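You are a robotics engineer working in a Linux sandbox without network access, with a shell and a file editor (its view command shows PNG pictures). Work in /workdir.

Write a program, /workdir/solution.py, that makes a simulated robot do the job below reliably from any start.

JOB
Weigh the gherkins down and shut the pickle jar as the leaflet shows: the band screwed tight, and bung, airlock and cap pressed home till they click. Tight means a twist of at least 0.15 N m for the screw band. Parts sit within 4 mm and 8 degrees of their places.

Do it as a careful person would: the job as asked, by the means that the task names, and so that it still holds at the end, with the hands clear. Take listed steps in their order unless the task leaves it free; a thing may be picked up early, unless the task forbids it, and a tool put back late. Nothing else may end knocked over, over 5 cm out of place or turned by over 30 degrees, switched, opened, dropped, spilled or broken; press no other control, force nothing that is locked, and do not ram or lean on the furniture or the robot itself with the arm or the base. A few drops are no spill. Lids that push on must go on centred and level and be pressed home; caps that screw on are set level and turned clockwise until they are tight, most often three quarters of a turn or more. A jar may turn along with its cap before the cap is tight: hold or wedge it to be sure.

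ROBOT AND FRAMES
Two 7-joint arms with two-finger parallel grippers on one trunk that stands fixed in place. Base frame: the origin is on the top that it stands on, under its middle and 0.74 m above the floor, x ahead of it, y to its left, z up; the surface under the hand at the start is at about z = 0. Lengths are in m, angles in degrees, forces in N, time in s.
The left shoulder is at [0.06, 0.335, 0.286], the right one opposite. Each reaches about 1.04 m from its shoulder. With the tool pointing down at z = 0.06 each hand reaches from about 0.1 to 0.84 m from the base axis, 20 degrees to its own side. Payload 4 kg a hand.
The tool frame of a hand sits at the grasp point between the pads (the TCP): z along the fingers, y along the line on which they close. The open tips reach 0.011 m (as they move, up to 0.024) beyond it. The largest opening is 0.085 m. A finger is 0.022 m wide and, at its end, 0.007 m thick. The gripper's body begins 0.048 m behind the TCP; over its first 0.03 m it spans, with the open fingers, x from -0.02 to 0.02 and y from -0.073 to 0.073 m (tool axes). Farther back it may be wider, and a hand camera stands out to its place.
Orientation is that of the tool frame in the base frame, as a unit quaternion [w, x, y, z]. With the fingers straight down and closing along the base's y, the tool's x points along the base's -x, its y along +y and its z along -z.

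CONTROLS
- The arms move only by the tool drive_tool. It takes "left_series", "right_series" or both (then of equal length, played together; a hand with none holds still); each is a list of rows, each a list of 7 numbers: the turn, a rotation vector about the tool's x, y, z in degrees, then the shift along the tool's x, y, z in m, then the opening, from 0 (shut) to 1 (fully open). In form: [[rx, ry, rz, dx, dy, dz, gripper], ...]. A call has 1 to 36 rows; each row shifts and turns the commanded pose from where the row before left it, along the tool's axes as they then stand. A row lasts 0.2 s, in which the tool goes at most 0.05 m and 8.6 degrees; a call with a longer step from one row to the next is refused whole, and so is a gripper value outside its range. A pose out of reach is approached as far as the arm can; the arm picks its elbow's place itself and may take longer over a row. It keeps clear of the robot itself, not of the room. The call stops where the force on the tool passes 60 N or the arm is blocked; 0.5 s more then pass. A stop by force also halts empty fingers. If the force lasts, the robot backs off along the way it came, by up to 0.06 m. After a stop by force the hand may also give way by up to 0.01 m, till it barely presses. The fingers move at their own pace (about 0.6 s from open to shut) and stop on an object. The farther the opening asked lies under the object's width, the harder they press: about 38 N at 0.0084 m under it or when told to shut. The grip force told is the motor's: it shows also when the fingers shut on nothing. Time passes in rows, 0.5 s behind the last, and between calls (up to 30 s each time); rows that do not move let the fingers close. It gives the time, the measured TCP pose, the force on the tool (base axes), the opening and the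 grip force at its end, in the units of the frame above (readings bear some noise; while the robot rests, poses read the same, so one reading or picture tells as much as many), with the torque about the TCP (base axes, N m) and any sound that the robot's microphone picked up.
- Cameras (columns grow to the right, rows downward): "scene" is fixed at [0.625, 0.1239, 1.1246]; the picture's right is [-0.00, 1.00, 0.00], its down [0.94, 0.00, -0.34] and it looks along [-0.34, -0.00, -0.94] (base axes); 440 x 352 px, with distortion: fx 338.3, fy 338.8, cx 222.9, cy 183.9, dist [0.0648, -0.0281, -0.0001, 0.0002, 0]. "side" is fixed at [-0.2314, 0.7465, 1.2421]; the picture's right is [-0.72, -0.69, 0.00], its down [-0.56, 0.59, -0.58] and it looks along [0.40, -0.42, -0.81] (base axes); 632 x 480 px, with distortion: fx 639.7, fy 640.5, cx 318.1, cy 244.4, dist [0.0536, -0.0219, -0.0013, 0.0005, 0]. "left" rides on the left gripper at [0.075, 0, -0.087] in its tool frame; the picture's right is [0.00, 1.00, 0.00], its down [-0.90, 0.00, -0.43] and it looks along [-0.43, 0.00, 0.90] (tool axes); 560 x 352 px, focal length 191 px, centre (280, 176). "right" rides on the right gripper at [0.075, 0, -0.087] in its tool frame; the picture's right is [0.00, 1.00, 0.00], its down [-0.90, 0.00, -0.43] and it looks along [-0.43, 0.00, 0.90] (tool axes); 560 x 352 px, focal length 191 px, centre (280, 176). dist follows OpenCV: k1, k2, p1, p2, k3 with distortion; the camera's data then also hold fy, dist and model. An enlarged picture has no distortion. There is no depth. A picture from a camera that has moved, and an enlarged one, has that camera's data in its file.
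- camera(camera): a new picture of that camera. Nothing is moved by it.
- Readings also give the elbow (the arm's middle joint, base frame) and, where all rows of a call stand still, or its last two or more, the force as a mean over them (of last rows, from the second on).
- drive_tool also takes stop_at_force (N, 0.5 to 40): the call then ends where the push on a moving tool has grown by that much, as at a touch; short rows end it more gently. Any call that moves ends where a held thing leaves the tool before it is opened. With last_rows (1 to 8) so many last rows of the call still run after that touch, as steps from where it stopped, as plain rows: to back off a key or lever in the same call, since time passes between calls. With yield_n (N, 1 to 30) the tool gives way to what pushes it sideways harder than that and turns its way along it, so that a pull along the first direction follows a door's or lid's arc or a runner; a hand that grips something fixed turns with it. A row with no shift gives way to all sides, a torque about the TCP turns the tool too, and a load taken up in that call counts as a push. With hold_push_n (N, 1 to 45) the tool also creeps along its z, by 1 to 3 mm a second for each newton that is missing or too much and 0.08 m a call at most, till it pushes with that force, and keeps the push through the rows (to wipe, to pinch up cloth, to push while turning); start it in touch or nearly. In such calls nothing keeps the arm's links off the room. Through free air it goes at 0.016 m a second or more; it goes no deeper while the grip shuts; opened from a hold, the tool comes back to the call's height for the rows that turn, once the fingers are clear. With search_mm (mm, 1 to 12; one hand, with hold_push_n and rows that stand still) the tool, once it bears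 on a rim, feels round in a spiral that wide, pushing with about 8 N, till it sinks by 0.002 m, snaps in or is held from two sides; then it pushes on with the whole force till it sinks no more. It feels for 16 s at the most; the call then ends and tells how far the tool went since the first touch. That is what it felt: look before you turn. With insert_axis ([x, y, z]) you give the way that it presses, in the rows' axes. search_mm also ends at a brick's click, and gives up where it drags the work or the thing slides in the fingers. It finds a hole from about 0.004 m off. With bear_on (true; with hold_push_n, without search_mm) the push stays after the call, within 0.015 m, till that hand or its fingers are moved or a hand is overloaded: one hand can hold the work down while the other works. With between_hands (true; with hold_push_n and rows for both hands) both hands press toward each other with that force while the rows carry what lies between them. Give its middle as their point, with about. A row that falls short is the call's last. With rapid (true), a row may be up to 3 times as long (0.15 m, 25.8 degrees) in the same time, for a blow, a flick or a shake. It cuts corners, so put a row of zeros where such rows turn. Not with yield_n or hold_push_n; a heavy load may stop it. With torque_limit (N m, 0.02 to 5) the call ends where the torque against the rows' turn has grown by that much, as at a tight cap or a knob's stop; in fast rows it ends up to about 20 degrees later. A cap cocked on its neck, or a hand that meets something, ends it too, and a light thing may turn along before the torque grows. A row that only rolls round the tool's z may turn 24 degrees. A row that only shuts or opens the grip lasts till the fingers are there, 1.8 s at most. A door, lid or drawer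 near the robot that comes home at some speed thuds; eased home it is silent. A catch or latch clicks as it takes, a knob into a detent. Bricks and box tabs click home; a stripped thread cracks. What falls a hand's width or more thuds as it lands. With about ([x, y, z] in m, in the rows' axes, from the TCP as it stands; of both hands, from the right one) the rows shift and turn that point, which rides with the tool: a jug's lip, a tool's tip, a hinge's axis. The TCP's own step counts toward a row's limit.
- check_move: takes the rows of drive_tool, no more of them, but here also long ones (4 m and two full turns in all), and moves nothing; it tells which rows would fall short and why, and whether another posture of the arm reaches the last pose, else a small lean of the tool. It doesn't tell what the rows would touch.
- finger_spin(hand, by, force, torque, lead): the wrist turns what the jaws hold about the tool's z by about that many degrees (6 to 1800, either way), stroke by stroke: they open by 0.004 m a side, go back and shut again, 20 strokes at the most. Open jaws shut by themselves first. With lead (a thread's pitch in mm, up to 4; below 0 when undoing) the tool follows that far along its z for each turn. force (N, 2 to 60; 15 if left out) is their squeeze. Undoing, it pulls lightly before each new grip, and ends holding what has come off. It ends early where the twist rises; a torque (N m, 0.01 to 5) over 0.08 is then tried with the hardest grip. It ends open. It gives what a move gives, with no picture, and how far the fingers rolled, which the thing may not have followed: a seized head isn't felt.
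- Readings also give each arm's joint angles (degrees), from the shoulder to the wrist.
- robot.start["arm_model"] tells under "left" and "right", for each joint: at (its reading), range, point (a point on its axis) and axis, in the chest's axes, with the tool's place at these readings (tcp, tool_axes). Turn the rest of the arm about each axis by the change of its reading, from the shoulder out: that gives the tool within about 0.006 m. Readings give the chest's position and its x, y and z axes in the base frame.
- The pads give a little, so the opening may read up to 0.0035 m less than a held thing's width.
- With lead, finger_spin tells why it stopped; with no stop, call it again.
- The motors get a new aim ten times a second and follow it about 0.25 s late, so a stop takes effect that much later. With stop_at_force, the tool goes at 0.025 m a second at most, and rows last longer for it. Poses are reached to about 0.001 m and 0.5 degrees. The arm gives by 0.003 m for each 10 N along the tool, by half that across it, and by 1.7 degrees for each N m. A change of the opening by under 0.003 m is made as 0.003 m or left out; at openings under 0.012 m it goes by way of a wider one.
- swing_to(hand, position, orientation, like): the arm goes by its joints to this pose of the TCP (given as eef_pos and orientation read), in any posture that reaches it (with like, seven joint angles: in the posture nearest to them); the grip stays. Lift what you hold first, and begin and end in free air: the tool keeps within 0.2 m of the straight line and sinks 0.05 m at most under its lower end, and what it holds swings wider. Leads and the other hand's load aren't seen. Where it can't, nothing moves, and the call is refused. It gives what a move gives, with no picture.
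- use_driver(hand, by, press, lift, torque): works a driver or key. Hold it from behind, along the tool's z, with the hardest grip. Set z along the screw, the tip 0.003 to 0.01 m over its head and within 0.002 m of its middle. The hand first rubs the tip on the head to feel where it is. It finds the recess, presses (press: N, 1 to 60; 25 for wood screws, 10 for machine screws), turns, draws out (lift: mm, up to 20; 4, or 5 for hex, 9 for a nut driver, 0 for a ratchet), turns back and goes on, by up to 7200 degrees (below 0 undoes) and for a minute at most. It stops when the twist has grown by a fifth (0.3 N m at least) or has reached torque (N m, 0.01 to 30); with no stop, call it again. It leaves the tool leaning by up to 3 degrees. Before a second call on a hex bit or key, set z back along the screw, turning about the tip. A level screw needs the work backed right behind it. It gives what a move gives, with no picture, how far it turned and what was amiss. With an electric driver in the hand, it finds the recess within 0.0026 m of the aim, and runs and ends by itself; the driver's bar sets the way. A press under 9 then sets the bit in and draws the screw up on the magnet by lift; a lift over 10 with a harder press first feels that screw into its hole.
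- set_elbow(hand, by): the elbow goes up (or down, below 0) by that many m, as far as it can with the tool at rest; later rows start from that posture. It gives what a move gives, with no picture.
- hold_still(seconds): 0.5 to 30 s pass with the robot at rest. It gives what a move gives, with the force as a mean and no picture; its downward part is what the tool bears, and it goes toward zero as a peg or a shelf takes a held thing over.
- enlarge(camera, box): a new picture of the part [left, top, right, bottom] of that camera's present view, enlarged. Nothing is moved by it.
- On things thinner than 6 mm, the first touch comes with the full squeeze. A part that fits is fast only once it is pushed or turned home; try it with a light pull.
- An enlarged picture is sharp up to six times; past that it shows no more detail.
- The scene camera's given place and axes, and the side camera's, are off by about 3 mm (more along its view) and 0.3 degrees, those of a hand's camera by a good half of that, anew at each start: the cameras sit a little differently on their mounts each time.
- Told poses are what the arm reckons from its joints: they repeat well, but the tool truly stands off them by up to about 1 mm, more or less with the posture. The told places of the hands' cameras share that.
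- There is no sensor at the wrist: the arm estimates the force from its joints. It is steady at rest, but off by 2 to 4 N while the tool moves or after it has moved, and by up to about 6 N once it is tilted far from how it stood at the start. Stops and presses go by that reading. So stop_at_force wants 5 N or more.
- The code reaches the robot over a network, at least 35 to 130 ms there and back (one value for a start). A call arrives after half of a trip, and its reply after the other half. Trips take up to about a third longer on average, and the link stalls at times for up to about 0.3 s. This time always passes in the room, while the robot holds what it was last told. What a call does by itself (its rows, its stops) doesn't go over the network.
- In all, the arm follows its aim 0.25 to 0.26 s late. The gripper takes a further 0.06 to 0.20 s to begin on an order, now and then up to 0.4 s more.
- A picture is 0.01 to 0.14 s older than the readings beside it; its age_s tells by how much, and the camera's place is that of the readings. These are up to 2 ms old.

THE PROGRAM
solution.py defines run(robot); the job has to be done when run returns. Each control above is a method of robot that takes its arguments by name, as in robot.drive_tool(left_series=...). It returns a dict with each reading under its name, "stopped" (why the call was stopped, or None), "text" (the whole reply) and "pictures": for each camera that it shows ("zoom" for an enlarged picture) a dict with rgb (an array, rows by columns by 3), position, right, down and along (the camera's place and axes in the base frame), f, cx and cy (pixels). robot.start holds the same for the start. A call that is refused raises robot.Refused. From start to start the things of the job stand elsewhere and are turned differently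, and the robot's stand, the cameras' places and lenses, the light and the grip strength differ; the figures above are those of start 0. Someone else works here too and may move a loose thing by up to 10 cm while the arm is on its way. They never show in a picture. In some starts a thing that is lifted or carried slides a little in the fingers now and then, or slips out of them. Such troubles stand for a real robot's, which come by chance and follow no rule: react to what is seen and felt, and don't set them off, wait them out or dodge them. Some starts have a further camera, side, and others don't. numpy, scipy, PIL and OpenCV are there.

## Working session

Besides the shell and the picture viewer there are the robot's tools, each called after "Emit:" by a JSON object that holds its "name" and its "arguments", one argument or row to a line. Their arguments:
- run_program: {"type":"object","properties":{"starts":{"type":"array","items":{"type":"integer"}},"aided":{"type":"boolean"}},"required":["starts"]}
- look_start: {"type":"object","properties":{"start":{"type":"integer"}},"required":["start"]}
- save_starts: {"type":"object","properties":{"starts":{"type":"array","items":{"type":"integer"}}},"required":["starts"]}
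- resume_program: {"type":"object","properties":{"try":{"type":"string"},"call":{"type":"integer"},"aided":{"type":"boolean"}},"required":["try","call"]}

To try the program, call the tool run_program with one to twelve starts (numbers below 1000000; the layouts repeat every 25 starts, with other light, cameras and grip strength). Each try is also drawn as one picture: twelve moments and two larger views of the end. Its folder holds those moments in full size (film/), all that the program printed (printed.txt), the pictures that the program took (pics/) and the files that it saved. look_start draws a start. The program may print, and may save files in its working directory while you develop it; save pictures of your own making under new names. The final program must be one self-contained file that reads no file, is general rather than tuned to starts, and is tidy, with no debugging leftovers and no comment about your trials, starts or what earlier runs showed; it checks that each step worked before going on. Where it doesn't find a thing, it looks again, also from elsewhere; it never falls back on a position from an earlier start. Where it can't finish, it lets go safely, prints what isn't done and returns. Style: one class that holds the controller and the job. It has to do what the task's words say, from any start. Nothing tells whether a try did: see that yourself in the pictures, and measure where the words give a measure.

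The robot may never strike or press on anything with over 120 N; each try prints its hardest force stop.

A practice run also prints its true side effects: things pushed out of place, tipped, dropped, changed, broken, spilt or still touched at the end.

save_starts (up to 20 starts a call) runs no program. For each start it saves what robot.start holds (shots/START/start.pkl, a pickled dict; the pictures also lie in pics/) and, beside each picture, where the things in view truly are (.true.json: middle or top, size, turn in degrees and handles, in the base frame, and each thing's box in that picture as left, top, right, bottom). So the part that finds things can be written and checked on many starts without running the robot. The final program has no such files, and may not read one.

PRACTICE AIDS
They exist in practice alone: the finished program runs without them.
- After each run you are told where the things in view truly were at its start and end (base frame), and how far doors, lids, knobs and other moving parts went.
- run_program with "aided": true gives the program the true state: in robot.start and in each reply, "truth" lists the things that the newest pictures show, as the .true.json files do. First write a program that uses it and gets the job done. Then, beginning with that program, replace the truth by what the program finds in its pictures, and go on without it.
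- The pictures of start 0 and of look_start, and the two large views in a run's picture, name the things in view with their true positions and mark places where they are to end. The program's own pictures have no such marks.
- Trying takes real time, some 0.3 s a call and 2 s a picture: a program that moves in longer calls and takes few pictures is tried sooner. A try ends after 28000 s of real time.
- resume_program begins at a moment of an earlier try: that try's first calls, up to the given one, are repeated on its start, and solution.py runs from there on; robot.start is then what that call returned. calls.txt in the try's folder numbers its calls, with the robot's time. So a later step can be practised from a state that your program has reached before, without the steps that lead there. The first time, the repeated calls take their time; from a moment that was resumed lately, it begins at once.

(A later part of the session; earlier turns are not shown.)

```bash
cd /workdir; cat src/b_mesh.py src/c_parts.py
```

```text
# ---------------------------------------------------------------- shapes
# A skin is a stack of rings of points, given in millimetres, from below upward.

def bevelled(outline, bevel):
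    """An open outline with its left-hand corners cut off."""
    outline = np.array(outline, float)
    points = [outline[0]]
    for before, corner, after in zip(outline, outline[1:], outline[2:]):
        a, b = (side / np.linalg.norm(side) for side in (corner - before, after - corner))
        sharp = bevel and a[0] * b[1] - a[1] * b[0] > 0.9
        points += [corner - bevel * a, corner + bevel * b] if sharp else [corner]
    return points + [outline[-1]]


def lathe(profile, bevel=0.0):
    """Skin swept by a profile of (radius, height) points."""
    angle = np.arange(48) * np.pi / 24
    return MM * np.array([np.c_[r * np.cos(angle), r * np.sin(angle), np.full(48, z)]
                          for r, z in bevelled(profile, bevel)])


def prism(outline, bottom, top, bevel=0.0):
    """Upright skin over a convex outline that runs anticlockwise."""
    outline = np.array(outline, float)
    side = np.roll(outline, -1, 0) - outline
    normal = side[:, ::-1] * [1, -1] / np.linalg.norm(side, axis=1, keepdims=True)
    previous = np.roll(normal, 1, 0)
    inner = outline - bevel * (normal + previous) / (1 + (normal * previous).sum(1, keepdims=True))
    middle = np.broadcast_to(outline.mean(0), outline.shape)
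    flanks = [(outline, bottom + bevel), (outline, top - bevel)] if bevel else []
    rings = [(middle, bottom), (inner, bottom), *flanks, (inner, top), (middle, top)]
    return MM * np.array([np.c_[ring, np.full(len(ring), z)] for ring, z in rings])


def block(x0, x1, y0, y1, bottom, top, bevel=0.0):
    corners = [(x0, 0.5 * (y0 + y1)), (x0, y0), (x1, y0), (x1, y1), (x0, y1), (x0, 0.5 * (y0 + y1))]
    return prism(bevelled(corners, bevel * 0.99)[1:-1], bottom, top, bevel)


def half_lathe(profile, cut):
    """What lies beyond x = cut of a solid with this profile of (radius, height) points."""
    rings = []
    for radius, z in profile:
        angle = np.linspace(-1, 1, 21) * np.arccos(cut / radius)
        rings.append(np.c_[radius * np.cos(angle), radius * np.sin(angle), np.full(21, z)])
    bottom, top = (np.broadcast_to(ring.mean(0), ring.shape) for ring in (rings[0], rings[-1]))
    return MM * np.array([bottom, *rings, top])


def mesh(*skins, glass=False):
    """Corners, faces and edges of skins; every edge knows the two faces that meet in it."""
    faces, edges, corner_count, face_count = [], [], 0, 0
    for skin in skins:
        rings, sides = skin.shape[:2]
        here = corner_count + np.arange(rings * sides).reshape(rings, sides)
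        beside = np.roll(here, -1, 1)
        face = face_count + np.arange((rings - 1) * sides).reshape(rings - 1, sides)
        faces.append(np.stack([here[:-1], beside[:-1], beside[1:], here[1:]], -1).reshape(-1, 4))
        edges.append(np.stack([here[1:-1], beside[1:-1], face[:-1], face[1:]], -1).reshape(-1, 4))
        edges.append(np.stack([here[:-1], here[1:], face, np.roll(face, 1, 1)], -1).reshape(-1, 4))
        corner_count += here.size
        face_count += face.size
    corners = np.concatenate([skin.reshape(-1, 3) for skin in skins])
    faces, edges = np.concatenate(faces), np.concatenate(edges)
    quads = corners[faces]
    normals = np.cross(quads[:, 2] - quads[:, 0], quads[:, 3] - quads[:, 1])
    normals /= np.linalg.norm(normals, axis=1, keepdims=True) + 1e-15
    crease = (normals[edges[:, 2]] * normals[edges[:, 3]]).sum(1) < 0.85
    return SimpleNamespace(corners=corners, quads=quads, normals=normals, edges=edges, crease=crease, glass=glass)


def cloud(shape, spacing=0.007):
    """Points spread over the surface of a shape."""
    points = []
    for a, b, c, d in shape.quads:
        u, v = (np.linspace(0, 1, int(length / spacing) + 2)
                for length in (max(np.linalg.norm(b - a), np.linalg.norm(c - d)), np.linalg.norm(d - a)))
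        u, v = u[:, None, None], v[:, None]
        points.append(((a + u * (b - a)) * (1 - v) + (d + u * (c - d)) * v).reshape(-1, 3))
    points = np.concatenate(points)
    return points[np.unique(np.round(points / spacing), axis=0, return_index=True)[1]]


# ---------------------------------------------------------------- the things
# Every part has its origin under its middle, as it stands when it is fitted;
# a weight has it on the axis of the jar.

LEAFLET_FACE = shift(y=-0.096) @ rot(0, 63)
SHAPES = {
    "jar": mesh(lathe([(60.85, 158), (60.85, 172.1), (52, 172.1), (52, 175.1), (48.8, 175.1), (48.8, 158)]),
                lathe([(0, 124.2), (48.1, 124.2), (48.1, 124.3), (0, 124.3)]), glass=True),
    "grid": mesh(lathe([(0, 0), (47.15, 0), (47.15, 4.3), (7, 4.3), (7, 36), (0, 36)], 1.0)),
    "weight": mesh(half_lathe([(45.2, 0), (45.2, 13.4), (43.3, 15.9)], 8),
                   block(19.4, 28.6, -15.5, 15.5, 15.9, 31.5)),
    "seal": mesh(lathe([(56, 0), (60.85, 0), (60.85, 3.5), (52.7, 3.5), (52.7, 0), (56, 0)], 0.3)),
    "lid": mesh(lathe([(8.2, 5), (8.2, 0), (47, 0), (47, 9.2), (60.55, 9.2), (60.55, 13.3), (16.8, 13.3), (16.8, 25),
                       (8.2, 25), (8.2, 5)], 0.25)),
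    "band": mesh(lathe([(63, 10), (63, 0), (65.75, 0), (65.75, 26), (51.8, 26), (51.8, 23), (63, 23), (63, 10)], 0.8),
                 block(50, 73.4, -5.8, 5.8, 26, 46, 1.1), block(-73.4, -50, -5.8, 5.8, 26, 46, 1.1)),
    "bung": mesh(lathe([(4.8, 10), (4.8, 0), (6.7, 0), (8, 4), (8, 13), (13.95, 13), (13.95, 21.6), (6.1, 21.6),
                        (4.8, 20.9), (4.8, 10)])),
    "cup": mesh(lathe([(0, 0), (3.9, 0), (3.9, 17), (16.8, 17), (16.8, 51), (20.4, 51), (20.4, 53), (16.8, 53),
                       (16.8, 61.6), (14.8, 61.6), (14.8, 20), (0, 20)])),
    "float": mesh(lathe([(0, 0), (10.45, 0), (10.45, 29), (5.95, 29), (5.95, 43.9), (0, 43.9)], 0.85)),
    "cap": mesh(lathe([(0, 20), (17.8, 20), (17.8, 0), (20.7, 0), (20.7, 22.4), (0, 22.4)], 0.55)),
    "cross": mesh(block(-70, 70, -7, 7, 0, 12), block(-7, 7, -70, 70, 0, 12)),
    "rack": mesh(block(-60, 60, -28, 28, 0, 20)),
    "leaflet": mesh(apply(LEAFLET_FACE, block(-210, 210, 0, 297, -1, 0))),
}
PAD = [(-10.9, -26.3), (10.9, -26.3), (10.9, 6.6), (9.6, 9.6), (6.6, 10.9), (-6.6, 10.9), (-9.6, 9.6), (-10.9, 6.6)]
OPEN_PADS = mesh(*(apply(rot(2, side) @ rot(0, 90), prism(PAD, *layer))
                   for side in (0, 180) for layer in ((42.54, 44.07), (44.07, 49.18))))
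BRINE = mesh(lathe([(0, 124), (48, 124), (48, 125), (0, 125)]))
LEAFLET_BODY = mesh(apply(LEAFLET_FACE, block(-218, 218, -8, 305, -1, 6)), block(-218, 218, 30, 105, 0, 260),
                    block(-218, 218, -96, 105, 0, 1))
JAR_BODY = mesh(lathe([(70, 0), (70, 140), (61, 158), (61, 172), (52, 175), (49, 175), (49, 125), (0, 125)]))
BODIES = {**SHAPES, "jar": JAR_BODY, "leaflet": LEAFLET_BODY}
MASKS = {**BODIES, "leaflet": mesh(apply(LEAFLET_FACE, block(-218, 218, 30, 305, -1, 6)))}
CLOUDS = {kind: cloud(shape, 0.013 if kind == "leaflet" else 0.007) for kind, shape in BODIES.items()}
MIDDLES = {kind: (shape.corners.min(0) + shape.corners.max(0)) / 2 for kind, shape in BODIES.items()}
RADII = {kind: np.linalg.norm(shape.corners - MIDDLES[kind], axis=1).max() for kind, shape in BODIES.items()}

# Log of red over green, of blue over green and of brightness over the picture's; spread of the first two, of the last.
COLOURS = {
    "jar": (0.0, -0.6, -0.05, 0.22, 0.6), "grid": (0.0, -0.04, 0.35, 0.09, 0.3),
    "weight": (0.03, -0.03, -0.25, 0.07, 0.5), "seal": (0.76, -0.6, 0.3, 0.25, 0.7),
    "lid": (0.05, -0.1, 0.35, 0.09, 0.3), "band": (-0.5, -0.47, -0.3, 0.2, 0.8),
    "bung": (0.04, -0.02, -1.0, 0.12, 0.4), "cup": (-0.05, 0.0, 0.1, 0.06, 0.4),
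    "float": (0.23, -1.05, 0.1, 0.3, 0.7), "cap": (0.98, -0.15, 0.2, 0.26, 0.7),
    "cross": (0.3, -0.43, 0.1, 0.15, 0.6), "rack": (0.28, -0.42, 0.1, 0.15, 0.6),
    "leaflet": (0.07, -0.12, 0.25, 0.08, 0.4),
}


def tipped(kind, angle):
    """Pose of a part that lies on the table, tipped over by an angle, with its middle over the origin."""
    pose = rot(1, angle) @ shift(*-MIDDLES[kind])
    return shift(z=-apply(pose, SHAPES[kind].corners)[:, 2].min()) @ pose


def lying(pose):
    return 20 < lean(pose) < 160


# The ways in which a thing comes to rest, the usual one first: its pose, the height of its outline and the
# period of its turn.
UPRIGHT = np.eye(4)
RESTS = {
    "jar": [(UPRIGHT, 0.1245, 0)], "grid": [(UPRIGHT, 0.003, 0)], "weight": [(shift(x=-0.024), 0.011, 360)],
    "seal": [(UPRIGHT, 0.003, 0)], "lid": [(UPRIGHT, 0.012, 0)], "band": [(UPRIGHT, 0.024, 180)],
    "bung": [(UPRIGHT, 0.019, 0), (tipped("bung", 61), 0.013, 360), (tipped("bung", 90), 0.014, 360),
             (tipped("bung", 180), 0.007, 0)],
    "cup": [(tipped("cup", 84.2), 0.018, 360)],
    "float": [(UPRIGHT, 0.022, 0), (tipped("float", 90), 0.0105, 360)],
    "cap": [(UPRIGHT, 0.018, 0), (tipped("cap", 90), 0.02, 360), (tipped("cap", 180), 0.018, 0)],
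    "cross": [(UPRIGHT, 0.01, 90)], "rack": [(UPRIGHT, 0.018, 180)],
}

# The leaflet's steps. For each kind of part: what it is centred on, the heights of its foot where it first
# meets the jar, where it can be let go at the latest and where it is home, and the most that the tool may lean.
STEPS = ("grid", "weight 1", "weight 2", "seal", "lid", "band", "bung", "cup", "float", "cap")
SEATS = {kind: SimpleNamespace(on=on, entry=entry * MM, landed=landed * MM, home=home * MM, lean=most)
         for kind, (on, entry, landed, home, most) in {
             "grid": ("jar", 175, 129, 126, 20), "weight": ("grid", 175, 133, 130, 15),
             "seal": ("jar", 175, 177.5, 172, 20), "lid": ("jar", 176, 171, 168, 30),
             "band": ("lid", 181, 168.5, 165, 30), "bung": ("lid", 193, 186, 180, 80),
             "cup": ("bung", 202.5, 194, 186, 85), "float": ("bung", 248, 223, 213, 80),
             "cap": ("bung", 248, 244, 239.5, 80)}.items()}

# How much wider than a part the fingers open to leave it on the jar, where that differs from the usual.
RELEASE_ROOM = {"weight": 0.0035, "seal": 0.005, "float": 0.005, "cup": 0.02}

# Push fits: the height of the face to press on, the opening that sets the finger tips on it, and the height
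# and the width at which the part can be turned.
PUSH_FITS = {"bung": (0.022, 0.0, 0.015, 0.028), "cup": (0.062, 0.026, 0.0545, 0.034), "cap": (0.023, 0.0, 0.01, 0.042)}

# Parts that are felt into their places if they come down on the rim.
FELT_IN = ("lid", "bung", "cup", "cap")

# The band's thread: its lead, the height under which the band is down, and the rise in twist that means tight.
BAND_LEAD, BAND_DOWN, TIGHT_TWIST = 0.006, 0.161, 0.5


def kind_of(name):
    return name.split()[0]


def middles_apart(kind, a, b):
    return apart(a @ shift(*MIDDLES[kind]), b @ shift(*MIDDLES[kind]))


def pinch(place, width, tilt):
    """Tool pose that has the lowest corners of the pads at a place, closes along its y and leans by tilt."""
    corner = 0.0066 * np.clip(tilt / 30, -1, 1)
    rise = 0.0043 + (0.0066 - abs(corner)) * abs(np.sin(np.radians(tilt)))
    return place @ shift(z=rise) @ rot(1, tilt) @ TOOL_DOWN @ shift(x=corner, z=0.0043 - tip_reach(width))


def cup_grasps():
    """Grasps across the body of the lying cup; those that lean from its stem serve only to lay it elsewhere."""
    ways = [(tilt, roll, 0.009) for tilt in range(40, 135, 5) for roll in (0, -10, 10)]
    for tilt, roll, depth in ways + [(tilt, roll, 0.004) for tilt in (75, 90, 105) for roll in (-23, 23)]:
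        under_flange = 0.051 - (0.011 + depth * np.cos(np.radians(tilt))) / np.sin(np.radians(tilt))
        place = rot(2, roll) @ shift(z=under_flange if tilt < 90 else 0.034)
        tool = place @ rot(1, -tilt) @ TOOL_DOWN @ shift(z=depth - tip_reach(0.034))
        for turn in (0, 180):
            yield tool @ rot(2, turn), 0.034, 0.15 * abs(tilt - 55) + 0.3 * abs(roll) + turn / 18, tilt < 90


def pinch_grasps(kind):
    """Pinches at any lean; those of endless cost serve only to lay the part elsewhere."""
    places = {
        "grid": [(spin @ shift(z=0.016), 0.014, 0) for spin in spins()],
        "weight": [(shift(0.024, 0, 0.0258) @ rot(2, turn), 0.010, 0) for turn in (90, 270)]
        + [(shift(0.024, 0, 0.019) @ spin, 0.032, np.inf) for spin in spins(2)],
        "seal": [(spin @ shift(0.057, 0, height) @ rot(2, turn), 0.009, cost) for spin in spins()
                 for turn in (90, 270) for height, cost in ((-0.0003, 0), (0.0009, 5))],
        "lid": [(spin @ shift(z=0.0155), 0.034, 0) for spin in spins()],
        "band": [(spin @ shift(0.062, 0, 0.029) @ rot(2, turn), width, cost) for spin in spins(2)
                 for turn, width, cost in ((0, 0.012, 0), (180, 0.012, 0), (90, 0.024, 3), (270, 0.024, 3))]
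        + [(spin @ shift(0.059, 0, 0.012) @ rot(2, turn), 0.014, np.inf)
           for spin in spins() if abs(spin[1, 0]) > 0.4 for turn in (90, 270)],
        "bung": [(spin @ shift(z=0.0135), 0.028, 0) for spin in spins()],
        "float": [(spin @ shift(aside, 0, 0.033), 0.012, 4000 * abs(aside)) for spin in spins()
                  for aside in (0, -0.0025, 0.0025)],
        "cap": [(spin @ shift(z=0.008), 0.042, 0) for spin in spins()],
    }
    steepest = max(SEATS[kind].lean, 55)
    for place, width, cost in places[kind]:
        for tilt in range(-steepest, steepest + 1, 5):
            fits = cost < np.inf and abs(tilt) <= SEATS[kind].lean
            yield pinch(place, width, tilt), width, min(cost, 5) + 0.3 * abs(tilt), fits
    if len(RESTS[kind]) > 1:
        height, width = {"bung": (0.02, 0.028), "float": (0.022, 0.021), "cap": (0.018, 0.042)}[kind]
        for spin in spins():
            for tilt in (45, 50, 55, 70, 90):
                for side in (-1, 1):
                    yield pinch(spin @ shift(z=height) @ rot(0, 180), width, side * tilt), width, 30, False


def list_grasps(kind):
    """The ways to hold a part: tool poses in its frame, widths, costs, and whether it can be fitted so."""
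    grasps = cup_grasps() if kind == "cup" else pinch_grasps(kind)
    return SimpleNamespace(**dict(zip(("tool", "width", "cost", "fits"), map(np.array, zip(*grasps)))))


GRASPS = {kind: list_grasps(kind) for kind in SEATS}


def tube(radius, length):
    return mesh(lathe([(0, 0), *((radius, z) for z in np.linspace(0, length, 8)), (0, length)])[:, ::4])


def hand_model(tool, opening):
    """The fingers and the palm, a little too large."""
    tip, half = tip_reach(opening) / MM, opening / MM / 2
    skins = [block(-24, 24, -62, 62, -90, -46)]
    for side in (rot(2, 0), rot(2, 180)):
        skins += [apply(side, skin) for skin in (
            block(-12, 12, half - 0.3, half + 8.5, tip - 39, tip + 1),
            block(-15, 15, half + 4, half + 15, tip - 50, tip - 6),
            block(-21, 21, half * 0.6 + 3, half + 30, -50, tip - 38))]
    return [(mesh(*skins), tool)]


def arm_model(hand, joints):
    """The foot and the links of an arm."""
    elbow, wrist, _ = arm_frames(hand, joints)
    return [(tube(53, 340), shift(*SHOULDER[hand][:2])), (tube(60, 440), elbow @ rot(0, 180)),
            (tube(56, 340), wrist @ rot(0, 180))]


POST = [(tube(56, 110), np.eye(4)), (tube(32, 900), shift(x=0.01) @ rot(1, -14))]

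# Places of the hand cameras for a look over the table: x, y to the hand's own side, z, and the forward lean.
SURVEYS = ([(0.24, 0.2, 0.46, 0), (0.44, 0.24, 0.5, 25)], [(0.3, 0.38, 0.46, 3), (0.52, 0.06, 0.5, 30)],
           [(0.3, 0.04, 0.5, -5), (0.46, 0.34, 0.52, 15)])
SEARCH_ORDER = ("jar", "band", "seal", "cap", "rack", "cross", "lid", "grid", "bung", "float", "weight 1", "weight 2",
                "cup")
LEAST_SCORE = {**dict.fromkeys(RESTS, 0.33), "cross": 0.18, "float": 0.15, "cup": 0.18}
LEAST_SUPPORT = 0.45
STAND_OFF = 0.075
```

```bash
cd /workdir; cat src/d_vision.py
```

```text
# ---------------------------------------------------------------- seeing
# A model is a list of (shape, pose).

def make_view(picture, correction):
    """A picture with its camera, a smoothed grey scale for each colour and its log colour ratios."""
    pose = shift(*picture["position"])
    pose[:3, :3] = np.array([picture["right"], picture["down"], picture["along"]]).T
    rgb = np.asarray(picture["rgb"], np.float32)
    smooth = cv2.GaussianBlur(rgb, (0, 0), 1.0) + 8
    red, green, blue = np.moveaxis(smooth, -1, 0)
    bright = smooth.max(2)
    return SimpleNamespace(
        pose=pose @ correction, size=rgb.shape[1::-1], clear=np.ones_like(bright),
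        lens=np.array([[picture["f"], 0, picture["cx"] - 0.5], [0, picture["f"], picture["cy"] - 0.5], [0, 0, 1]]),
        tone=cv2.GaussianBlur(16 * np.sqrt(rgb), (0, 0), 0.9),
        colour=np.log(np.dstack([red / green, blue / green, bright / np.median(bright)])))


def project(view, points):
    seen = apply(np.linalg.inv(view.pose), points) @ view.lens.T
    return seen[..., :2] / np.maximum(seen[..., 2:], 0.001)


def paint(size, polygons):
    mask = np.zeros(size[::-1], np.float32)
    for polygon in np.round(16 * np.clip(polygons, -20000, 20000)).astype(np.int32):
        cv2.fillConvexPoly(mask, polygon, 1.0, shift=4)
    return mask


def cover(view, model):
    """Mask of the pixels that a model takes up."""
    quads = np.concatenate([apply(pose, shape.quads) for shape, pose in model] + [np.zeros((0, 4, 3))])
    ahead = (apply(np.linalg.inv(view.pose), quads)[..., 2] > 0.01).all(1)
    return paint(view.size, project(view, quads[ahead]))


def without(view, model, margin=3):
    """The same view with a model's pixels left out."""
    blocked = cv2.dilate(cover(view, model), np.ones((2 * margin + 1,) * 2))
    return SimpleNamespace(**{**vars(view), "clear": view.clear * (1 - blocked)})


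def heightened(view):
    """The same view with enough contrast to show clear plastic."""
    warmth = cv2.GaussianBlur(view.colour[..., 0] - view.colour[..., 1], (0, 0), 0.8)
    return SimpleNamespace(**{**vars(view), "tone": np.dstack([2.5 * view.tone, 900 * warmth])})


def sample(image, pixels):
    """Values of an image at rows of points; zero outside it."""
    return cv2.remap(image, np.clip(pixels, -9, 9999).astype(np.float32), None, cv2.INTER_LINEAR)


def likeness(view, kind):
    """How well each pixel fits a thing's colour, from 0 to 1.

    The clear cup only greys the table round about, and paper has blank patches, unlike the speckled floor.
    """
    if kind == "cup":
        warmth = np.clip(128 + 200 * (view.colour[..., 0] - view.colour[..., 1]), 0, 255).astype(np.uint8)
        window = 2 * int(min(0.06 * view.lens[0, 0] / view.pose[2, 3], 120)) + 1
        greying = (warmth.astype(np.float32) - cv2.medianBlur(warmth, window)) / 200
        return np.clip(np.minimum(greying / 0.08, (0.4 - greying) / 0.1), 0, 1)
    *typical, hue_spread, light_spread = COLOURS[kind]
    off = (view.colour - typical) / [hue_spread, hue_spread, light_spread]
    misfit = 0.5 * (off ** 2).sum(2)
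    if kind == "leaflet":
        bright = view.colour[..., 2]
        grain = cv2.blur(np.abs(bright - cv2.blur(bright, (7, 7))), (9, 9))
        misfit += (cv2.erode(grain, np.ones((25, 25))) / 0.015) ** 2
    return np.exp(-misfit).astype(np.float32)


def hidden(eye, points, model):
    """Which points lie behind the opaque shapes of a model."""
    rays = points - eye
    behind = np.zeros(len(points), bool)
    for shape, pose in model:
        if shape.glass:
            continue
        quads, normals = apply(pose, shape.quads) - eye, shape.normals @ np.linalg.inv(pose[:3, :3])
        height = (quads[:, 0] * normals).sum(1)
        quads, normals, height = quads[height < 0], normals[height < 0], height[height < 0]
        crossing = height / np.minimum(rays @ normals.T, -1e-12)
        hit = crossing < 1 - 0.6 * MM / np.linalg.norm(rays, axis=1, keepdims=True)
        for i in range(4):
            hit &= rays @ np.cross(quads[:, i - 1], quads[:, i]).T <= 1e-15
        behind |= hit.any(1)
    return behind


def visible_edges(view, model):
    """Points on the edges that the camera sees, their normals in the picture, and weights."""
    eye = view.pose[:3, 3]
    ends, weights = [], []
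    for shape, pose in model:
        facing = ((apply(np.linalg.inv(pose), eye) - shape.quads[:, 0]) * shape.normals).sum(1) > 0
        first, second = facing[shape.edges[:, 2]], facing[shape.edges[:, 3]]
        chosen = (first != second) | (shape.crease & (first | shape.glass))
        ends.append(apply(pose, shape.corners[shape.edges[chosen, :2]]))
        weights.append(np.where(first != second, 1.0, 0.4)[chosen])
    ends, weights = np.concatenate(ends), np.concatenate(weights)
    along = np.diff(project(view, ends), axis=1)[:, 0]
    length = np.clip(np.linalg.norm(along, axis=1), 1e-6, 600)
    total = np.cumsum(length)
    marks = np.arange(0, total[-1], max(4.0, total[-1] / 1600))
    edge = np.searchsorted(total, marks)
    points = ends[edge, 1] + ((total[edge] - marks) / length[edge])[:, None] * (ends[edge, 0] - ends[edge, 1])
    normals = along[edge, ::-1] * [1, -1] / (np.linalg.norm(along[edge], axis=1, keepdims=True) + 1e-9)
    pixels, weights = project(view, points), weights[edge]
    keep = sample(view.clear, pixels[None])[0] > 0.99
    keep[keep] = ~hidden(eye, points[keep], model)
    outline = keep & (weights == 1)
    if outline.any():
        keep &= outline | (cKDTree(pixels[outline]).query(pixels)[0] > 4)
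    return points[keep], normals[keep], weights[keep]


def edge_profiles(view, pixels, normals, reach):
    """Edge strength across each normal, pixel by pixel, and how clearly that edge runs the right way."""
    steps = pixels[:, None] + np.arange(-reach - 1, reach + 2)[:, None] * normals[:, None]
    sideways = normals[:, None, ::-1] * [1.5, -1.5]
    rows = [sample(view.tone, steps + side * sideways) for side in (-1, 0, 1)]
    middle = sum(rows) / 3
    seen = sample(cv2.erode(view.clear, np.ones((5, 5)), borderValue=0), steps)[:, 1:-1] > 0.99
    across = seen * np.linalg.norm(middle[:, 2:] - middle[:, :-2], axis=2) / 2
    aslant = np.linalg.norm(rows[2] - rows[0], axis=2)[:, 1:-1] / 3
    return across, np.maximum(across - 1.5 * aslant, 0) / (across + 3)


def nearest_edges(strength, clarity, width):
    """For each profile, the offset of the best edge near its middle, and how clear that edge is."""
    offsets = np.arange(strength.shape[1]) - strength.shape[1] // 2
    peak = (strength >= np.roll(strength, 1, 1)) & (strength > np.roll(strength, -1, 1))
    peak[:, [0, -1]] = False
    merit = peak * clarity * strength ** 0.25 * np.exp(-0.5 * (offsets / width) ** 2)
    row, best = np.arange(len(merit)), np.clip(merit.argmax(1), 1, len(offsets) - 2)
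    before, top, after = (strength[row, best + i] for i in (-1, 0, 1))
    fine = np.clip(0.5 * (before - after) / np.minimum(before - 2 * top + after, -1e-6), -0.5, 0.5)
    return offsets[best] + fine, (peak * clarity)[row, best]


def fit(views, model, frame, doubt):
    """The motion that lays a model's edges on those of the pictures, and the share of them found.

    doubt gives how far the model may be off along (in millimetres) and about the axes of frame. A random
    search that narrows step by step finds the right edges, and least squares then settle on them.
    """
    doubt = np.array(doubt, float) * ([MM] * 3 + [1] * 3)
    random = np.random.default_rng(0)
    state, support = np.zeros(6), 0.0

    def motion(value):
        return frame @ screw(value * doubt) @ np.linalg.inv(frame)

    for spread in (1.0, 0.4, 0.0, 0.0):
        moved = motion(state)
        nudges = [motion(state + 0.01 * unit) @ np.linalg.inv(moved) for unit in np.eye(6)]
        edges, slope, weights = [], [], []
        for view in views:
            points, normals, weight = visible_edges(view, [(shape, moved @ pose) for shape, pose in model])
            if len(points) >= 20:
                pixels = project(view, points)
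                edges.append((view, pixels, normals))
                weights.append(weight)
                slope.append(np.stack([((project(view, apply(nudge, points)) - pixels) * normals).sum(1) / 0.01
                                       for nudge in nudges], 1))
        if not edges:
            return moved, 0.0
        slope, weights = np.concatenate(slope), np.concatenate(weights)
        typical = spread * np.sqrt((slope ** 2).sum(1).mean())
        reach = int(np.clip(4 * typical, 5, 120))
        strength, clarity = np.concatenate([edge_profiles(*edge, reach) for edge in edges], 1).astype(np.float32)
        step = np.zeros(6)
        if spread:
            scatter = spread * np.eye(6)
            for blur in np.geomspace(max(typical / 5, 1), 1, 7):
                soft = cv2.GaussianBlur(clarity, (2 * int(3 * blur) + 1, 1), blur) * np.sqrt(blur)
                tries = step + random.normal(size=(600, 6)) @ scatter.T
                landing = np.clip(np.round(tries @ slope.T).astype(int) + reach, 0, 2 * reach)
                score = soft[np.arange(len(slope)), landing] @ weights / weights.sum()
                best = tries[np.argsort(0.004 * ((state + tries) ** 2).sum(1) - score)[:30]]
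                step = best[:8].mean(0)
                scatter = np.linalg.cholesky(1.5 * np.cov(best.T) + 1e-5 * np.eye(6))
        else:
            offset, clear = nearest_edges(strength, clarity, 2.0)
            for _ in range(8):
                miss = offset - slope @ step
                trust = 0.2 * weights * clear / (1 + (miss / 0.8) ** 2)
                step += np.linalg.solve(slope.T @ (trust[:, None] * slope) + np.eye(6),
                                        slope.T @ (trust * miss) - state - step)
            support = ((clear > 0.15) & (np.abs(offset - slope @ step) < 1.5)) @ weights / weights.sum()
        state = state + step
    return motion(state), support


def direction_field(image):
    """Edges as vectors at twice their angle, so that both signs of an edge count alike, and their power."""
    dx, dy = (cv2.Sobel(image, cv2.CV_32F, *order, scale=0.125).reshape(*image.shape[:2], -1)
              for order in ((1, 0), (0, 1)))
    return np.dstack([(dx * dx - dy * dy).sum(2), (2 * dx * dy).sum(2)]), (dx * dx + dy * dy).sum(2)


def from_above(views, kind, corner, size, pitch, height):
    """Edge directions, colour likeness and the number of views, over a level plane."""
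    total = np.zeros((size[1], size[0], 4), np.float32)
    plane = np.array([[pitch, 0, corner[0]], [0, pitch, corner[1]], [0, 0, height], [0, 0, 1]])
    for view in views:
        mapping = view.lens @ np.linalg.inv(view.pose)[:3] @ plane
        tone, like, seen = (cv2.warpPerspective(layer, mapping, size, flags=cv2.INTER_LINEAR | cv2.WARP_INVERSE_MAP)
                            for layer in (view.tone, likeness(view, kind), view.clear))
        depth = mapping[2, 0] * np.arange(size[0]) + mapping[2, 1] * np.arange(size[1])[:, None] + mapping[2, 2]
        seen = cv2.erode(seen, np.ones((5, 5))) * (depth > 0.02)
        field, power = direction_field(cv2.GaussianBlur(tone, (0, 0), 1.0))
        total += np.dstack([field / (power + 4)[..., None], like, np.ones_like(like)]) * seen[..., None]
    total[..., :3] /= np.maximum(total[..., 3:], 1)
    return cv2.split(total)


def match(layer, stamp):
    return cv2.filter2D(layer, -1, stamp, borderType=cv2.BORDER_CONSTANT)


def spot(views, kind, rest, middle, half, pitch, floor=0.0):
    """Likely places of a thing that rests in one way, best first, as (score, pose).

    The pictures are laid flat on the level of its outline, and outline and colour are matched there.
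    """
    pose, level, period = rest
    size = tuple(int(2 * extent / pitch) for extent in half)
    corner = np.array(middle[:2]) - half
    *field, like, _ = from_above(views, kind, corner, size, pitch, floor + level)
    quads = apply(pose, (BRINE if kind == "jar" else SHAPES[kind]).quads)
    radius = int(np.linalg.norm(quads[..., :2], axis=2).max() / pitch) + 6
    best, turn = np.zeros(size[::-1], np.float32), np.zeros(size[::-1])
    for yaw in np.arange(0, period, min(np.degrees(4 / radius) + 1, 10)) if period else [0]:
        stamp = paint((2 * radius + 1,) * 2, apply(rot(2, yaw), quads)[..., :2] / pitch + radius)
        edges, power = direction_field(cv2.GaussianBlur(stamp, (0, 0), 1.2))
        line_score = sum(match(field[i], edges[..., i] / power.sum()) for i in (0, 1))
        around = cv2.dilate(stamp, np.ones((11, 11))) - cv2.dilate(stamp, np.ones((5, 5)))
        fill_score = match(like, stamp / stamp.sum() - 0.7 * around / around.sum())
        score = np.maximum(line_score, 0) * np.sqrt(np.maximum(fill_score, 0))
        turn[score > best] = yaw
        best = np.maximum(best, score)
    found = []
    for _ in range(4):
        row, column = np.unravel_index(best.argmax(), best.shape)
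        place = shift(*(corner + pitch * np.array([column, row])), floor)
        found.append((float(best[row, column]), place @ rot(2, turn[row, column]) @ pose))
        cv2.circle(best, (int(column), int(row)), int(0.7 * radius), 0, -1)
    return found


def spot_leaflet(views):
    """Score and pose of the leaflet: a leaning sheet of paper that faces the robot, with no paper around it."""
    pitch, corner, size, radius = 0.008, np.array([0.0, -0.7]), (140, 175), 38
    places = corner + pitch * np.dstack(np.meshgrid(np.arange(size[0]), np.arange(size[1])))
    across = np.arange(-0.256, 0.26, 0.004)
    levels = []
    for up in (-0.025, 0.02, 0.08, 0.15, 0.22, 0.275, 0.32):
        points = apply(LEAFLET_FACE, np.c_[across, 0 * across + up, 0 * across])
        inside = (np.abs(across) < 0.21) & (0 < up < 0.297)
        like = from_above(views, "leaflet", corner, size, pitch, max(points[0, 2], 0))[2]
        levels.append((points, np.where(inside, 1.0, -1.5), like))
    best, pose = 0.0, np.eye(4)
    for turn in spins(120):
        score = 0
        for points, votes, like in levels:
            stamp = np.zeros((2 * radius + 1,) * 2, np.float32)
            columns, rows = np.round(apply(turn, points)[:, :2] / pitch + radius).astype(int).T
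            np.add.at(stamp, (rows, columns), votes / (4 * len(across)))
            score = score + match(like, stamp)
        score *= places @ turn[:2, 1] > 0.2
        if score.max() > best:
            best, pose = float(score.max()), shift(*places.reshape(-1, 2)[score.argmax()]) @ turn
    return best, fit(views, [(SHAPES["leaflet"], pose)], pose, (15, 15, 0, 0, 0, 3))[0] @ pose


def gherkin_heading(view, jar):
    """Direction in which the gherkins lie at the surface of the brine."""
    size, pitch = 160, 0.0005
    along, across, *_ = from_above([view], "jar", jar[:2, 3] - size * pitch / 2, (size, size), pitch, 0.126)
    inside = cv2.circle(np.zeros((size, size), np.uint8), (size // 2, size // 2), size // 2, 1, -1) > 0
    field = along[inside] + 1j * across[inside]
    mean = field.sum()
    for _ in range(5):
        mean = (field * np.exp(-0.5 * (np.angle(field / mean) / 0.5) ** 2)).sum()
    return np.degrees(np.angle(mean)) / 2 + 90
```

```bash
cd /workdir; sed -n 1,430p src/e_job.py
```

```text
# ---------------------------------------------------------------- the job

class PickleJarJob:
    """Finds the parts with the hand cameras and fits them to the jar one by one, checking each."""

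    def __init__(self, robot):
        self.robot = robot
        self.readings = dict(robot.start)
        self.opening = dict.fromkeys(HANDS, FULL_OPENING)
        self.camera_error = dict.fromkeys(HANDS, np.eye(4))
        self.clicks = 0
        self.loose = {}      # poses of the things on the table
        self.built = {}      # poses of the jar and of the parts on it
        self.held = None     # hand, name and pose in the tool frame of the part being carried
        self.dropped = set()
        self.done = []
        self.gherkins = 0.0

    # ------------------------------------------------------------ moving

    def call(self, control, **arguments):
        reply = getattr(self.robot, control)(**arguments)
        self.readings.update(reply)
        heard = [row for row in reply["text"].splitlines() if row.startswith("heard")]
        self.clicks += sum(row.count("snap") + row.count("click") for row in heard)
        if self.held and "left the tool" in (reply["stopped"] or ""):
            self.lose()
        return reply

    def lose(self):
        """Notes where the part has slipped out of the hand, and breaks off what was being done with it."""
        held, self.held = self.held, None
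        self.loose[held.name] = self.tool(held.hand) @ held.pose
        self.dropped.add(held.name)
        raise InterruptedError(f"the {held.name} slipped out of the hand")

    def tool(self, hand):
        pose = shift(*self.readings[hand + "_eef_pos"])
        pose[:3, :3] = Rotation.from_quat(np.roll(self.readings[hand + "_orientation"], -1)).as_matrix()
        return pose

    def joints(self, hand):
        return np.array(self.readings[hand + "_joint angles"]) * JOINT_SIGNS[hand]

    def force(self, hand):
        return np.array(self.readings[hand + "_wrist_force"])

    def drive(self, hand, steps, **options):
        """Runs steps, each a shift and a rotation vector in the tool's axes; tells whether all of them ran."""
        rows = [[*np.roll(step, 3).tolist(), min(self.opening[hand] / FULL_OPENING, 1.0)] for step in steps]
        return not any(self.call("drive_tool", **{hand + "_series": rows[first:first + 36]}, **options)["stopped"]
                       for first in range(0, len(rows), 36))

    def move(self, hand, goal, pace=0.02, **options):
        poses = [self.tool(hand), *line(self.tool(hand), goal, pace)]
        return self.drive(hand, [between(a, b) for a, b in zip(poses, poses[1:])], **options)

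    def grip(self, hand, opening):
        self.opening[hand] = float(opening)
        self.drive(hand, [np.zeros(6)])

    def settle(self, hand, goal):
        """Goes to a pose nearby and corrects what the arm has left over."""
        for _ in range(4):
            free = self.move(hand, goal, 0.004, stop_at_force=10)
            left = between(self.tool(hand), goal)
            if not free or (apart(self.tool(hand), goal) < 0.25 * MM and np.linalg.norm(left[3:]) < 0.4):
                break

    def feel(self, hand, goal, force=6):
        """Goes gently toward a pose until there or until something stays in the way; gives the way left."""
        left = np.inf
        for _ in range(6):
            before = left
            free = self.move(hand, goal, 0.002, stop_at_force=force)
            left = np.linalg.norm(between(self.tool(hand), goal)[:3])
            if free or before - left < 0.5 * MM:
                break
        return left

    def swing(self, hand, joints, splits=2):
        tool = arm_frames(hand, joints)[2]
        turn = np.roll(Rotation.from_matrix(tool[:3, :3]).as_quat(), 1)
        try:
            reply = self.call("swing_to", hand=hand, position=tool[:3, 3].tolist(), orientation=turn.tolist(),
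                              like=(joints * JOINT_SIGNS[hand]).tolist())
        except self.robot.Refused:
            if not splits:
                raise
            self.swing(hand, (self.joints(hand) + joints) / 2, splits - 1)
            self.swing(hand, joints, splits - 1)
            return
        if reply["stopped"]:
            raise RuntimeError(f"the {hand} arm was stopped on its way")

    # ------------------------------------------------------------ keeping clear

    def clearance(self, hand, opening=None, ignore=None, loaded=True, fingers=True):
        """A function that gives, for postures of an arm, the narrowest gap to anything around."""
        carried = hand_balls(self.opening[hand] if opening is None else opening)
        near_table = np.arange(len(carried)) < PAD_BALLS
        if not fingers:
            keep = carried[:, 2] < -0.025
            carried, near_table = carried[keep], near_table[keep]
        if loaded and self.held and self.held.hand == hand:
            load = apply(self.held.pose, CLOUDS[kind_of(self.held.name)][::2])
            carried = np.vstack([carried, np.c_[load, np.full(len(load), 0.002)]])
            near_table = np.r_[near_table, np.ones(len(load), bool)]
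        things = {**self.loose, **self.built}
        points = np.vstack([[0, 0, -1]] + [apply(pose, CLOUDS[kind_of(name)])
                                           for name, pose in things.items() if name != ignore])
        tree = cKDTree(points)
        other, other_radii = arm_balls(OTHER[hand], self.joints(OTHER[hand]), hand_balls(FULL_OPENING)[PAD_BALLS - 1:])
        walls = []
        if "leaflet" in things:
            facing = heading(things["leaflet"][:, 1])
            normals = rot(2, [facing, 90 * round(facing / 90)])[:, :3, 0]
            walls += [(normal, normal @ things["leaflet"][:3, 3] + 0.125) for normal in normals]
            walls += [(normal, max(least, (points @ normal).max() + 0.04))
                      for normal, least in zip(np.array([[1, 0, 0], [0, 1, 0], [0, -1, 0]]), (1.0, 0.6, 0.6))]

        def gaps(joints):
            centres, radii = arm_balls(hand, joints, carried)
            x, y, z = np.moveaxis(centres, -1, 0)

            def column(axis, radius, top):
                beside, above = np.hypot(x - axis[0], y - axis[1]) - radius, z - top
                return np.hypot(np.maximum(beside, 0), np.maximum(above, 0))

            on_hand = np.arange(len(radii)) < len(carried)
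            gap = np.min([
                z + 0.012 * np.r_[near_table, np.zeros(len(radii) - len(carried))],
                tree.query(centres, distance_upper_bound=0.12)[0] - 0.001,
                column((0, 0), 0.056, 0.11), column((np.minimum(0.025 - 0.25 * z, 0), 0), 0.035, 2.0),
                column(SHOULDER[OTHER[hand]], 0.07, 0.36), np.where(on_hand, column(SHOULDER[hand], 0.05, 0.34), 1),
                (np.linalg.norm(centres[:, :, None] - other[0], axis=3) - other_radii).min(2) - 0.03,
                *(limit - centres @ normal for normal, limit in walls)], 0)
            return (gap - radii).min(1)

        return gaps

    def route(self, hand, goal, room):
        """Postures that lead to a goal posture and keep this much room, except near the ends; None if there are none."""
        gaps = self.clearance(hand)
        nodes = np.array([self.joints(hand), goal, *detours(hand, self.joints(hand)), *detours(hand, goal)])
        ends, end_gaps = arm_frames(hand, nodes[:2])[2][:, :3, 3], gaps(nodes[:2])

        def passable(joints):
            distance = np.linalg.norm(arm_frames(hand, joints)[2][:, None, :3, 3] - ends, axis=2)
            return gaps(joints) >= np.minimum((end_gaps - 0.002 + 4 * room * distance).min(1), room)

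        def span(a, b):
            return np.abs((nodes[a] - nodes[b]) * [1, 1, 1, 1, 0.5, 0.5, 0.2]).max()

        queue, unreached = [(0.0, 0.0, [0])], set(np.flatnonzero(passable(nodes)))
        while queue:
            _, length, way = heapq.heappop(queue)
            if way[-1] not in unreached:
                continue
            if len(way) > 1:
                leg = np.linspace(nodes[way[-2]], nodes[way[-1]], int(span(*way[-2:]) / 1.2) + 3)
                if not (passable(leg[::5]).all() and passable(leg).all()):
                    continue
            if way[-1] == 1:
                return nodes[way[1:]]
            unreached.remove(way[-1])
            for node in unreached:
                longer = length + span(way[-1], node) + 15
                heapq.heappush(queue, (longer + span(node, 1) + 15 * (node != 1), longer, way + [node]))
        return None

    def reach(self, hand, joints):
        """Takes an arm to a posture by a free route; tells whether there was one."""
        for room in (0.03, 0.012):
            way = self.route(hand, joints, room)
            if way is not None:
                for posture in way:
                    self.swing(hand, posture)
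                return True
        return False

    def park(self, hand):
        if np.abs(self.joints(hand) - PARKED)[:6].max() > 3:
            wrist = np.clip(self.joints(hand)[6], -90, 90)
            if not self.reach(hand, np.r_[PARKED[:6], wrist]):
                raise RuntimeError(f"the {hand} arm has no free way back")

    def travel(self, hand, goal):
        """Parks the other arm and takes the tool to a pose; tells whether there was a free route."""
        self.park(OTHER[hand])
        return self.reach(hand, arm_joints(hand, goal))

    def easiest(self, hand, tools, costs=0.0, gap=0.004, **options):
        """Indices of the sequences of tool poses that an arm can follow clear of things, and their costs, best first."""
        costs = costs + strain(hand, tools).max(1) + 0.01 * np.abs(
            arm_joints(hand, tools[:, 0]) - self.joints(hand)).max(1)
        joints = arm_joints(hand, tools)
        costs[np.abs(np.diff(joints, axis=1)).max((1, 2), initial=0) > 60] = np.inf
        able = np.flatnonzero(costs < np.inf)
        if len(able):
            gaps = self.clearance(hand, **options)(joints[able].reshape(-1, 7)).reshape(len(able), -1).min(1)
            costs[able] += 400 * np.maximum(gap + 0.012 - gaps, 0)
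            able = able[gaps > gap]
        able = able[np.argsort(costs[able])]
        return able, costs[able]

    # ------------------------------------------------------------ looking

    def own_model(self, hand):
        """What may hide things from a hand's camera: the robot itself."""
        model = POST + hand_model(self.tool(hand), self.readings[hand + "_opening"])
        return model + [link for side in HANDS for link in arm_model(side, self.joints(side))]

    def load_model(self, hand):
        if not self.held or self.held.hand != hand:
            return []
        squash = np.eye(4)
        if self.held.name == "bung":
            squash[1, 1] = np.clip(self.readings[hand + "_opening"] / self.held.width + 0.02, 0.3, 1)
        return [(SHAPES[kind_of(self.held.name)], self.tool(hand) @ squash @ self.held.pose)]

    def enlarge(self, hand, box):
        picture = self.call("enlarge", camera=hand, box=[int(round(edge)) for edge in box])["pictures"]["zoom"]
        return make_view(picture, self.camera_error[hand])

    def overview(self):
        """The whole view of the fixed camera, without the robot."""
        height, width = self.robot.start["pictures"]["scene"]["rgb"].shape[:2]
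        picture = self.call("enlarge", camera="scene", box=[0, 0, width, height])["pictures"]["zoom"]
        return without(make_view(picture, np.eye(4)), [part for hand in HANDS for part in self.own_model(hand)])

    def hand_camera(self, hand):
        return SimpleNamespace(pose=self.tool(hand) @ CAMERA_MOUNT, lens=HAND_LENS, size=HAND_PICTURE)

    def zoom(self, hand, points, margin):
        """A still, enlarged view of some points and a margin around them, without the robot."""
        self.call("hold_still", seconds=0.5)
        pixels = project(self.hand_camera(hand), points[:, None] + margin * np.r_[np.eye(3), -np.eye(3)])
        whole = np.array(HAND_PICTURE)
        low, high = np.clip(pixels.min((0, 1)), 0, whole), np.clip(pixels.max((0, 1)), 0, whole)
        half = whole * np.clip(((high - low) / whole).max(), 0.17, 1) / 2
        middle = np.clip((low + high) / 2, half, whole - half)
        return without(self.enlarge(hand, [*(middle - half), *(middle + half)]), self.own_model(hand), 1)

    def wide_views(self, hand):
        self.call("hold_still", seconds=0.5)
        return [without(self.enlarge(hand, box), self.own_model(hand), 1)
                for box in ([0, 8, 300, 197], [260, 8, 560, 197])]

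    def calibrate(self, hand):
        """Finds how a camera sits on its mount from the open pads; tells whether they were seen well."""
        self.camera_error[hand] = np.eye(4)
        view = self.enlarge(hand, [172, 172, 388, 308])
        motion, support = fit([view], [(OPEN_PADS, self.tool(hand))], view.pose, (2, 2, 2, 0.08, 0.08, 0.08))
        if support > 0.6:
            self.camera_error[hand] = np.linalg.inv(motion @ view.pose) @ view.pose
        return support > 0.6

    def survey_views(self, stations, calibrating=False):
        views = []
        for hand in HANDS:
            uncalibrated = calibrating
            for x, y, z, forward in stations:
                camera = shift(x, y * np.sign(SHOULDER[hand][1]), z) @ rot(1, -forward) @ rot(2, 180) @ TOOL_DOWN
                if self.travel(hand, camera @ shift(*-CAMERA_MOUNT[:3, 3])):
                    if uncalibrated:
                        self.call("hold_still", seconds=0.5)
                        uncalibrated = not self.calibrate(hand)
                    views += self.wide_views(hand)
        return views

    def look_at(self, hand, target, radius, tools, distances, slant_cost=0.15):
        """Takes a camera, turned as in one of these tool poses, to where it sees a level circle best."""
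        camera = self.hand_camera(hand)
        hiding = hand_model(self.tool(hand), self.readings[hand + "_opening"]) + self.load_model(hand)
        clear = cv2.erode(1 - cover(camera, hiding), np.ones((9, 9)), borderValue=0)
        aims = np.array([(u, v, 1) for u in range(130, 431, 30) for v in range(40, 221, 20)])
        aims = aims @ np.linalg.inv(HAND_LENS).T
        aims = (np.multiply.outer(distances, aims / np.linalg.norm(aims, axis=1, keepdims=True))).reshape(-1, 3)
        poses, costs = [], []
        for tool in tools:
            axes = (tool @ CAMERA_MOUNT)[:3, :3]
            seen = (aims[:, None] + (circle(target, radius) - target[:3, 3]) @ axes) @ HAND_LENS.T
            share = sample(clear, seen[..., :2] / np.maximum(seen[..., 2:], 0.01)).mean(1)
            rays = aims @ axes.T
            lengths = np.linalg.norm(rays, axis=1)
            cost = 40 * (1 - share) + slant_cost * np.degrees(np.arccos(-rays[:, 2] / lengths)) + 60 * lengths
            for best in np.argsort(cost)[:max(300 // len(tools), 6)]:
                pose = tool.copy()
                pose[:3, 3] = target[:3, 3] - rays[best] - tool[:3, :3] @ CAMERA_MOUNT[:3, 3]
                poses.append(pose)
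                costs.append(cost[best])
        self.park(OTHER[hand])
        order, _ = self.easiest(hand, np.array(poses)[:, None], np.array(costs), gap=0.015)
        return any(self.travel(hand, poses[index]) for index in order[:5])

    def candidates(self, views, name, rests, middle=(0.5, 0.0), half=(0.56, 0.64), pitch=0.002):
        """Places on the table where these views may show a thing at rest, best first, as (score, pose)."""
        kind = kind_of(name)
        known = [(MASKS[kind_of(other)], pose) for other, pose in {**self.loose, **self.built}.items()
                 if other != name and (kind, other) != ("seal", "cross")]
        views = [without(view, known) for view in views]
        found = [(score * (0.85 if index else 1), pose) for index, rest in enumerate(rests)
                 for score, pose in spot(views, kind, rest, middle, half, pitch)]
        before_wall = np.linalg.inv(self.loose["leaflet"])[1]
        return sorted((place for place in found if before_wall @ place[1][:, 3] < 0.09), key=lambda place: -place[0])

    def survey(self):
        """Looks over the table, from more places if need be, until everything is found."""
        views, overview = [], self.overview()
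        for stations in SURVEYS:
            views += self.survey_views(stations, calibrating=not views)
            self.loose, self.built = {}, {}
            score, leaflet = spot_leaflet([overview, *views])
            missing = ["leaflet"]
            if score > 0.35:
                self.loose["leaflet"] = leaflet
                missing = []
                for name in SEARCH_ORDER:
                    found = self.candidates(views, name, RESTS[kind_of(name)][:1])
                    if found and found[0][0] > LEAST_SCORE[kind_of(name)]:
                        (self.built if name == "jar" else self.loose)[name] = found[0][1]
                    else:
                        missing.append(name)
            if not missing:
                return
        if {"leaflet", "jar"} & set(missing):
            raise RuntimeError(f"the {missing[0]} was not found")

    def search(self, name, wrong):
        """Looks for a lost part near its last place, then all over the table, leaving out places known to be wrong."""
        kind, last, views = kind_of(name), self.loose.pop(name, None), []
        for stations in (None, *SURVEYS):
            if stations:
                views += self.survey_views(stations)
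            elif last is not None:
                views += self.views_around(last)
            found = [(score * (1 if last is None else 1 + np.exp(-(apart(pose, last) / 0.2) ** 2)), pose)
                     for score, pose in self.candidates(views, name, RESTS[kind])
                     if all(middles_apart(kind, pose, place) > 0.015 for place in wrong)]
            score, pose = max(found, key=lambda place: place[0], default=(0, None))
            if score > LEAST_SCORE[kind] * (0.5 if stations is SURVEYS[-1] else 1):
                self.loose[name] = pose
                return
        raise RuntimeError(f"the {name} was not found within reach")

    def views_around(self, pose):
        """Wide views of a place, from the hand that is nearest."""
        tools = [spin @ rot(1, tilt) @ TOOL_DOWN for spin in spins(12) for tilt in (0, -20, -40)]
        for hand in sorted(HANDS, key=lambda side: np.linalg.norm(SHOULDER[side] - pose[:3, 3])):
            self.park(OTHER[hand])
            self.grip(hand, FULL_OPENING)
            if self.look_at(hand, shift(*pose[:3, 3]), 0.13, tools, (0.34, 0.42)):
                return self.wide_views(hand)
        return []

    def refine(self, view, kind, pose, doubt):
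        """A thing's pose fitted to a view, and the share of its edges that were found."""
        view = heightened(view) if kind in ("jar", "cup") else view
        motion, support = fit([view], [(SHAPES[kind], pose)], shift(*apply(pose, MIDDLES[kind])), doubt)
        return motion @ pose, support

    def measure(self, hand, name):
        """Takes a close look at a loose part and corrects its pose; tells whether it is there."""
        kind, pose = kind_of(name), self.loose[name]
        middle = apply(pose, MIDDLES[kind])
        view = self.zoom(hand, apply(pose, SHAPES[kind].corners), 0.022)

        def fitted(guess):
            turn = 7 * (kind in ("weight", "band") or lying(guess))
            return self.refine(view, kind, guess, (4, 4, 4, 5, 5, 0) if kind == "seal" else (4, 4, 0.5, 0.3, 0.3, turn))

        fits = [fitted(pose)]
        if fits[0][1] < 0.75 or name in self.dropped:
            guesses = [guess for rest in RESTS[kind]
                       for _, guess in self.candidates([view], name, [rest], middle, (0.1, 0.1), 0.001)[:2]]
            guesses += [swivel(apply(guess, MIDDLES[kind]), 180) @ guess for guess in [pose, *guesses[::2]] if lying(guess)]
            fits += map(fitted, guesses)
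        pose, support = max(fits, key=lambda found: found[1] ** 2 * visible_edges(view, [(SHAPES[kind], found[0])])[2].sum())
        if support > LEAST_SUPPORT:
            self.loose[name] = pose
        return support > LEAST_SUPPORT

    def measure_hold(self):
        """Checks that the part is still in the hand, and corrects for how it has slid."""
        hand, kind = self.held.hand, kind_of(self.held.name)
        view = self.zoom(hand, apply(self.tool(hand) @ self.held.pose, SHAPES[kind].corners), 0.01)
        view = heightened(view) if kind == "cup" else view
        tool = self.tool(hand)
        if self.readings[hand + "_opening"] < 0.3 * self.held.width or self.readings[hand + "_gripper_force"] < 1:
            self.lose()
        motion, support = np.eye(4), 0.24
        for doubt in ((1, 0.4, 0.4, 0.4, 0.6, 0.7), (5, 0.4, 5, 0.6, 8, 1)):
            found = fit([view], self.load_model(hand), tool @ shift(z=0.015), doubt)
            if found[1] > support + 0.06:
                motion, support = found
        self.held.pose = np.linalg.inv(tool) @ motion @ tool @ self.held.pose

    def landmarks(self):
        """The parts by which the jar's place is best seen now, and the circle that takes them in."""
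        names = list(self.built)
        if "lid" in names:
            names = [name for name in ("band", "lid", "bung")[:2 if "cup" in names else 3] if name in names]
        return names, shift(*self.built["jar"][:2, 3], 0.18 if "lid" in names else 0.172)

    def sight(self, view, doubt):
        """Corrects the place of the jar, with all that is on it; tells whether it was seen."""
        names, top = self.landmarks()
        if "cup" in self.built:
            view = without(view, [(SHAPES["cup"], self.built["cup"])])
        model = [(SHAPES[kind_of(name)], self.built[name]) for name in names]
        motion, support = fit([heightened(view) if "jar" in names else view], model, top, doubt)
        if support < LEAST_SUPPORT:
            return False
        self.built = {name: motion @ pose for name, pose in self.built.items()}
        if "band" in names and "cup" not in self.built:
            name = names[-1]
            around = without(view, [(SHAPES["band"], self.built["band"])])
            pose, support = self.refine(around, name, self.built[name], (1.2, 1.2, 0, 0, 0, 0))
            if support > 0.7:
                self.built[name] = pose
        self.built = {name: shift(z=-motion[2, 3]) @ pose for name, pose in self.built.items()}
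        return True

    def sight_jar(self, hand, tool):
        """Looks at the jar past the hand, turned as it will be there, and follows the jar if it has been moved."""
        for distances in ((0.17, 0.2, 0.24, 0.28), (0.3, 0.34), (0.22, 0.26), (0.36, 0.42)):
            names, top = self.landmarks()
```

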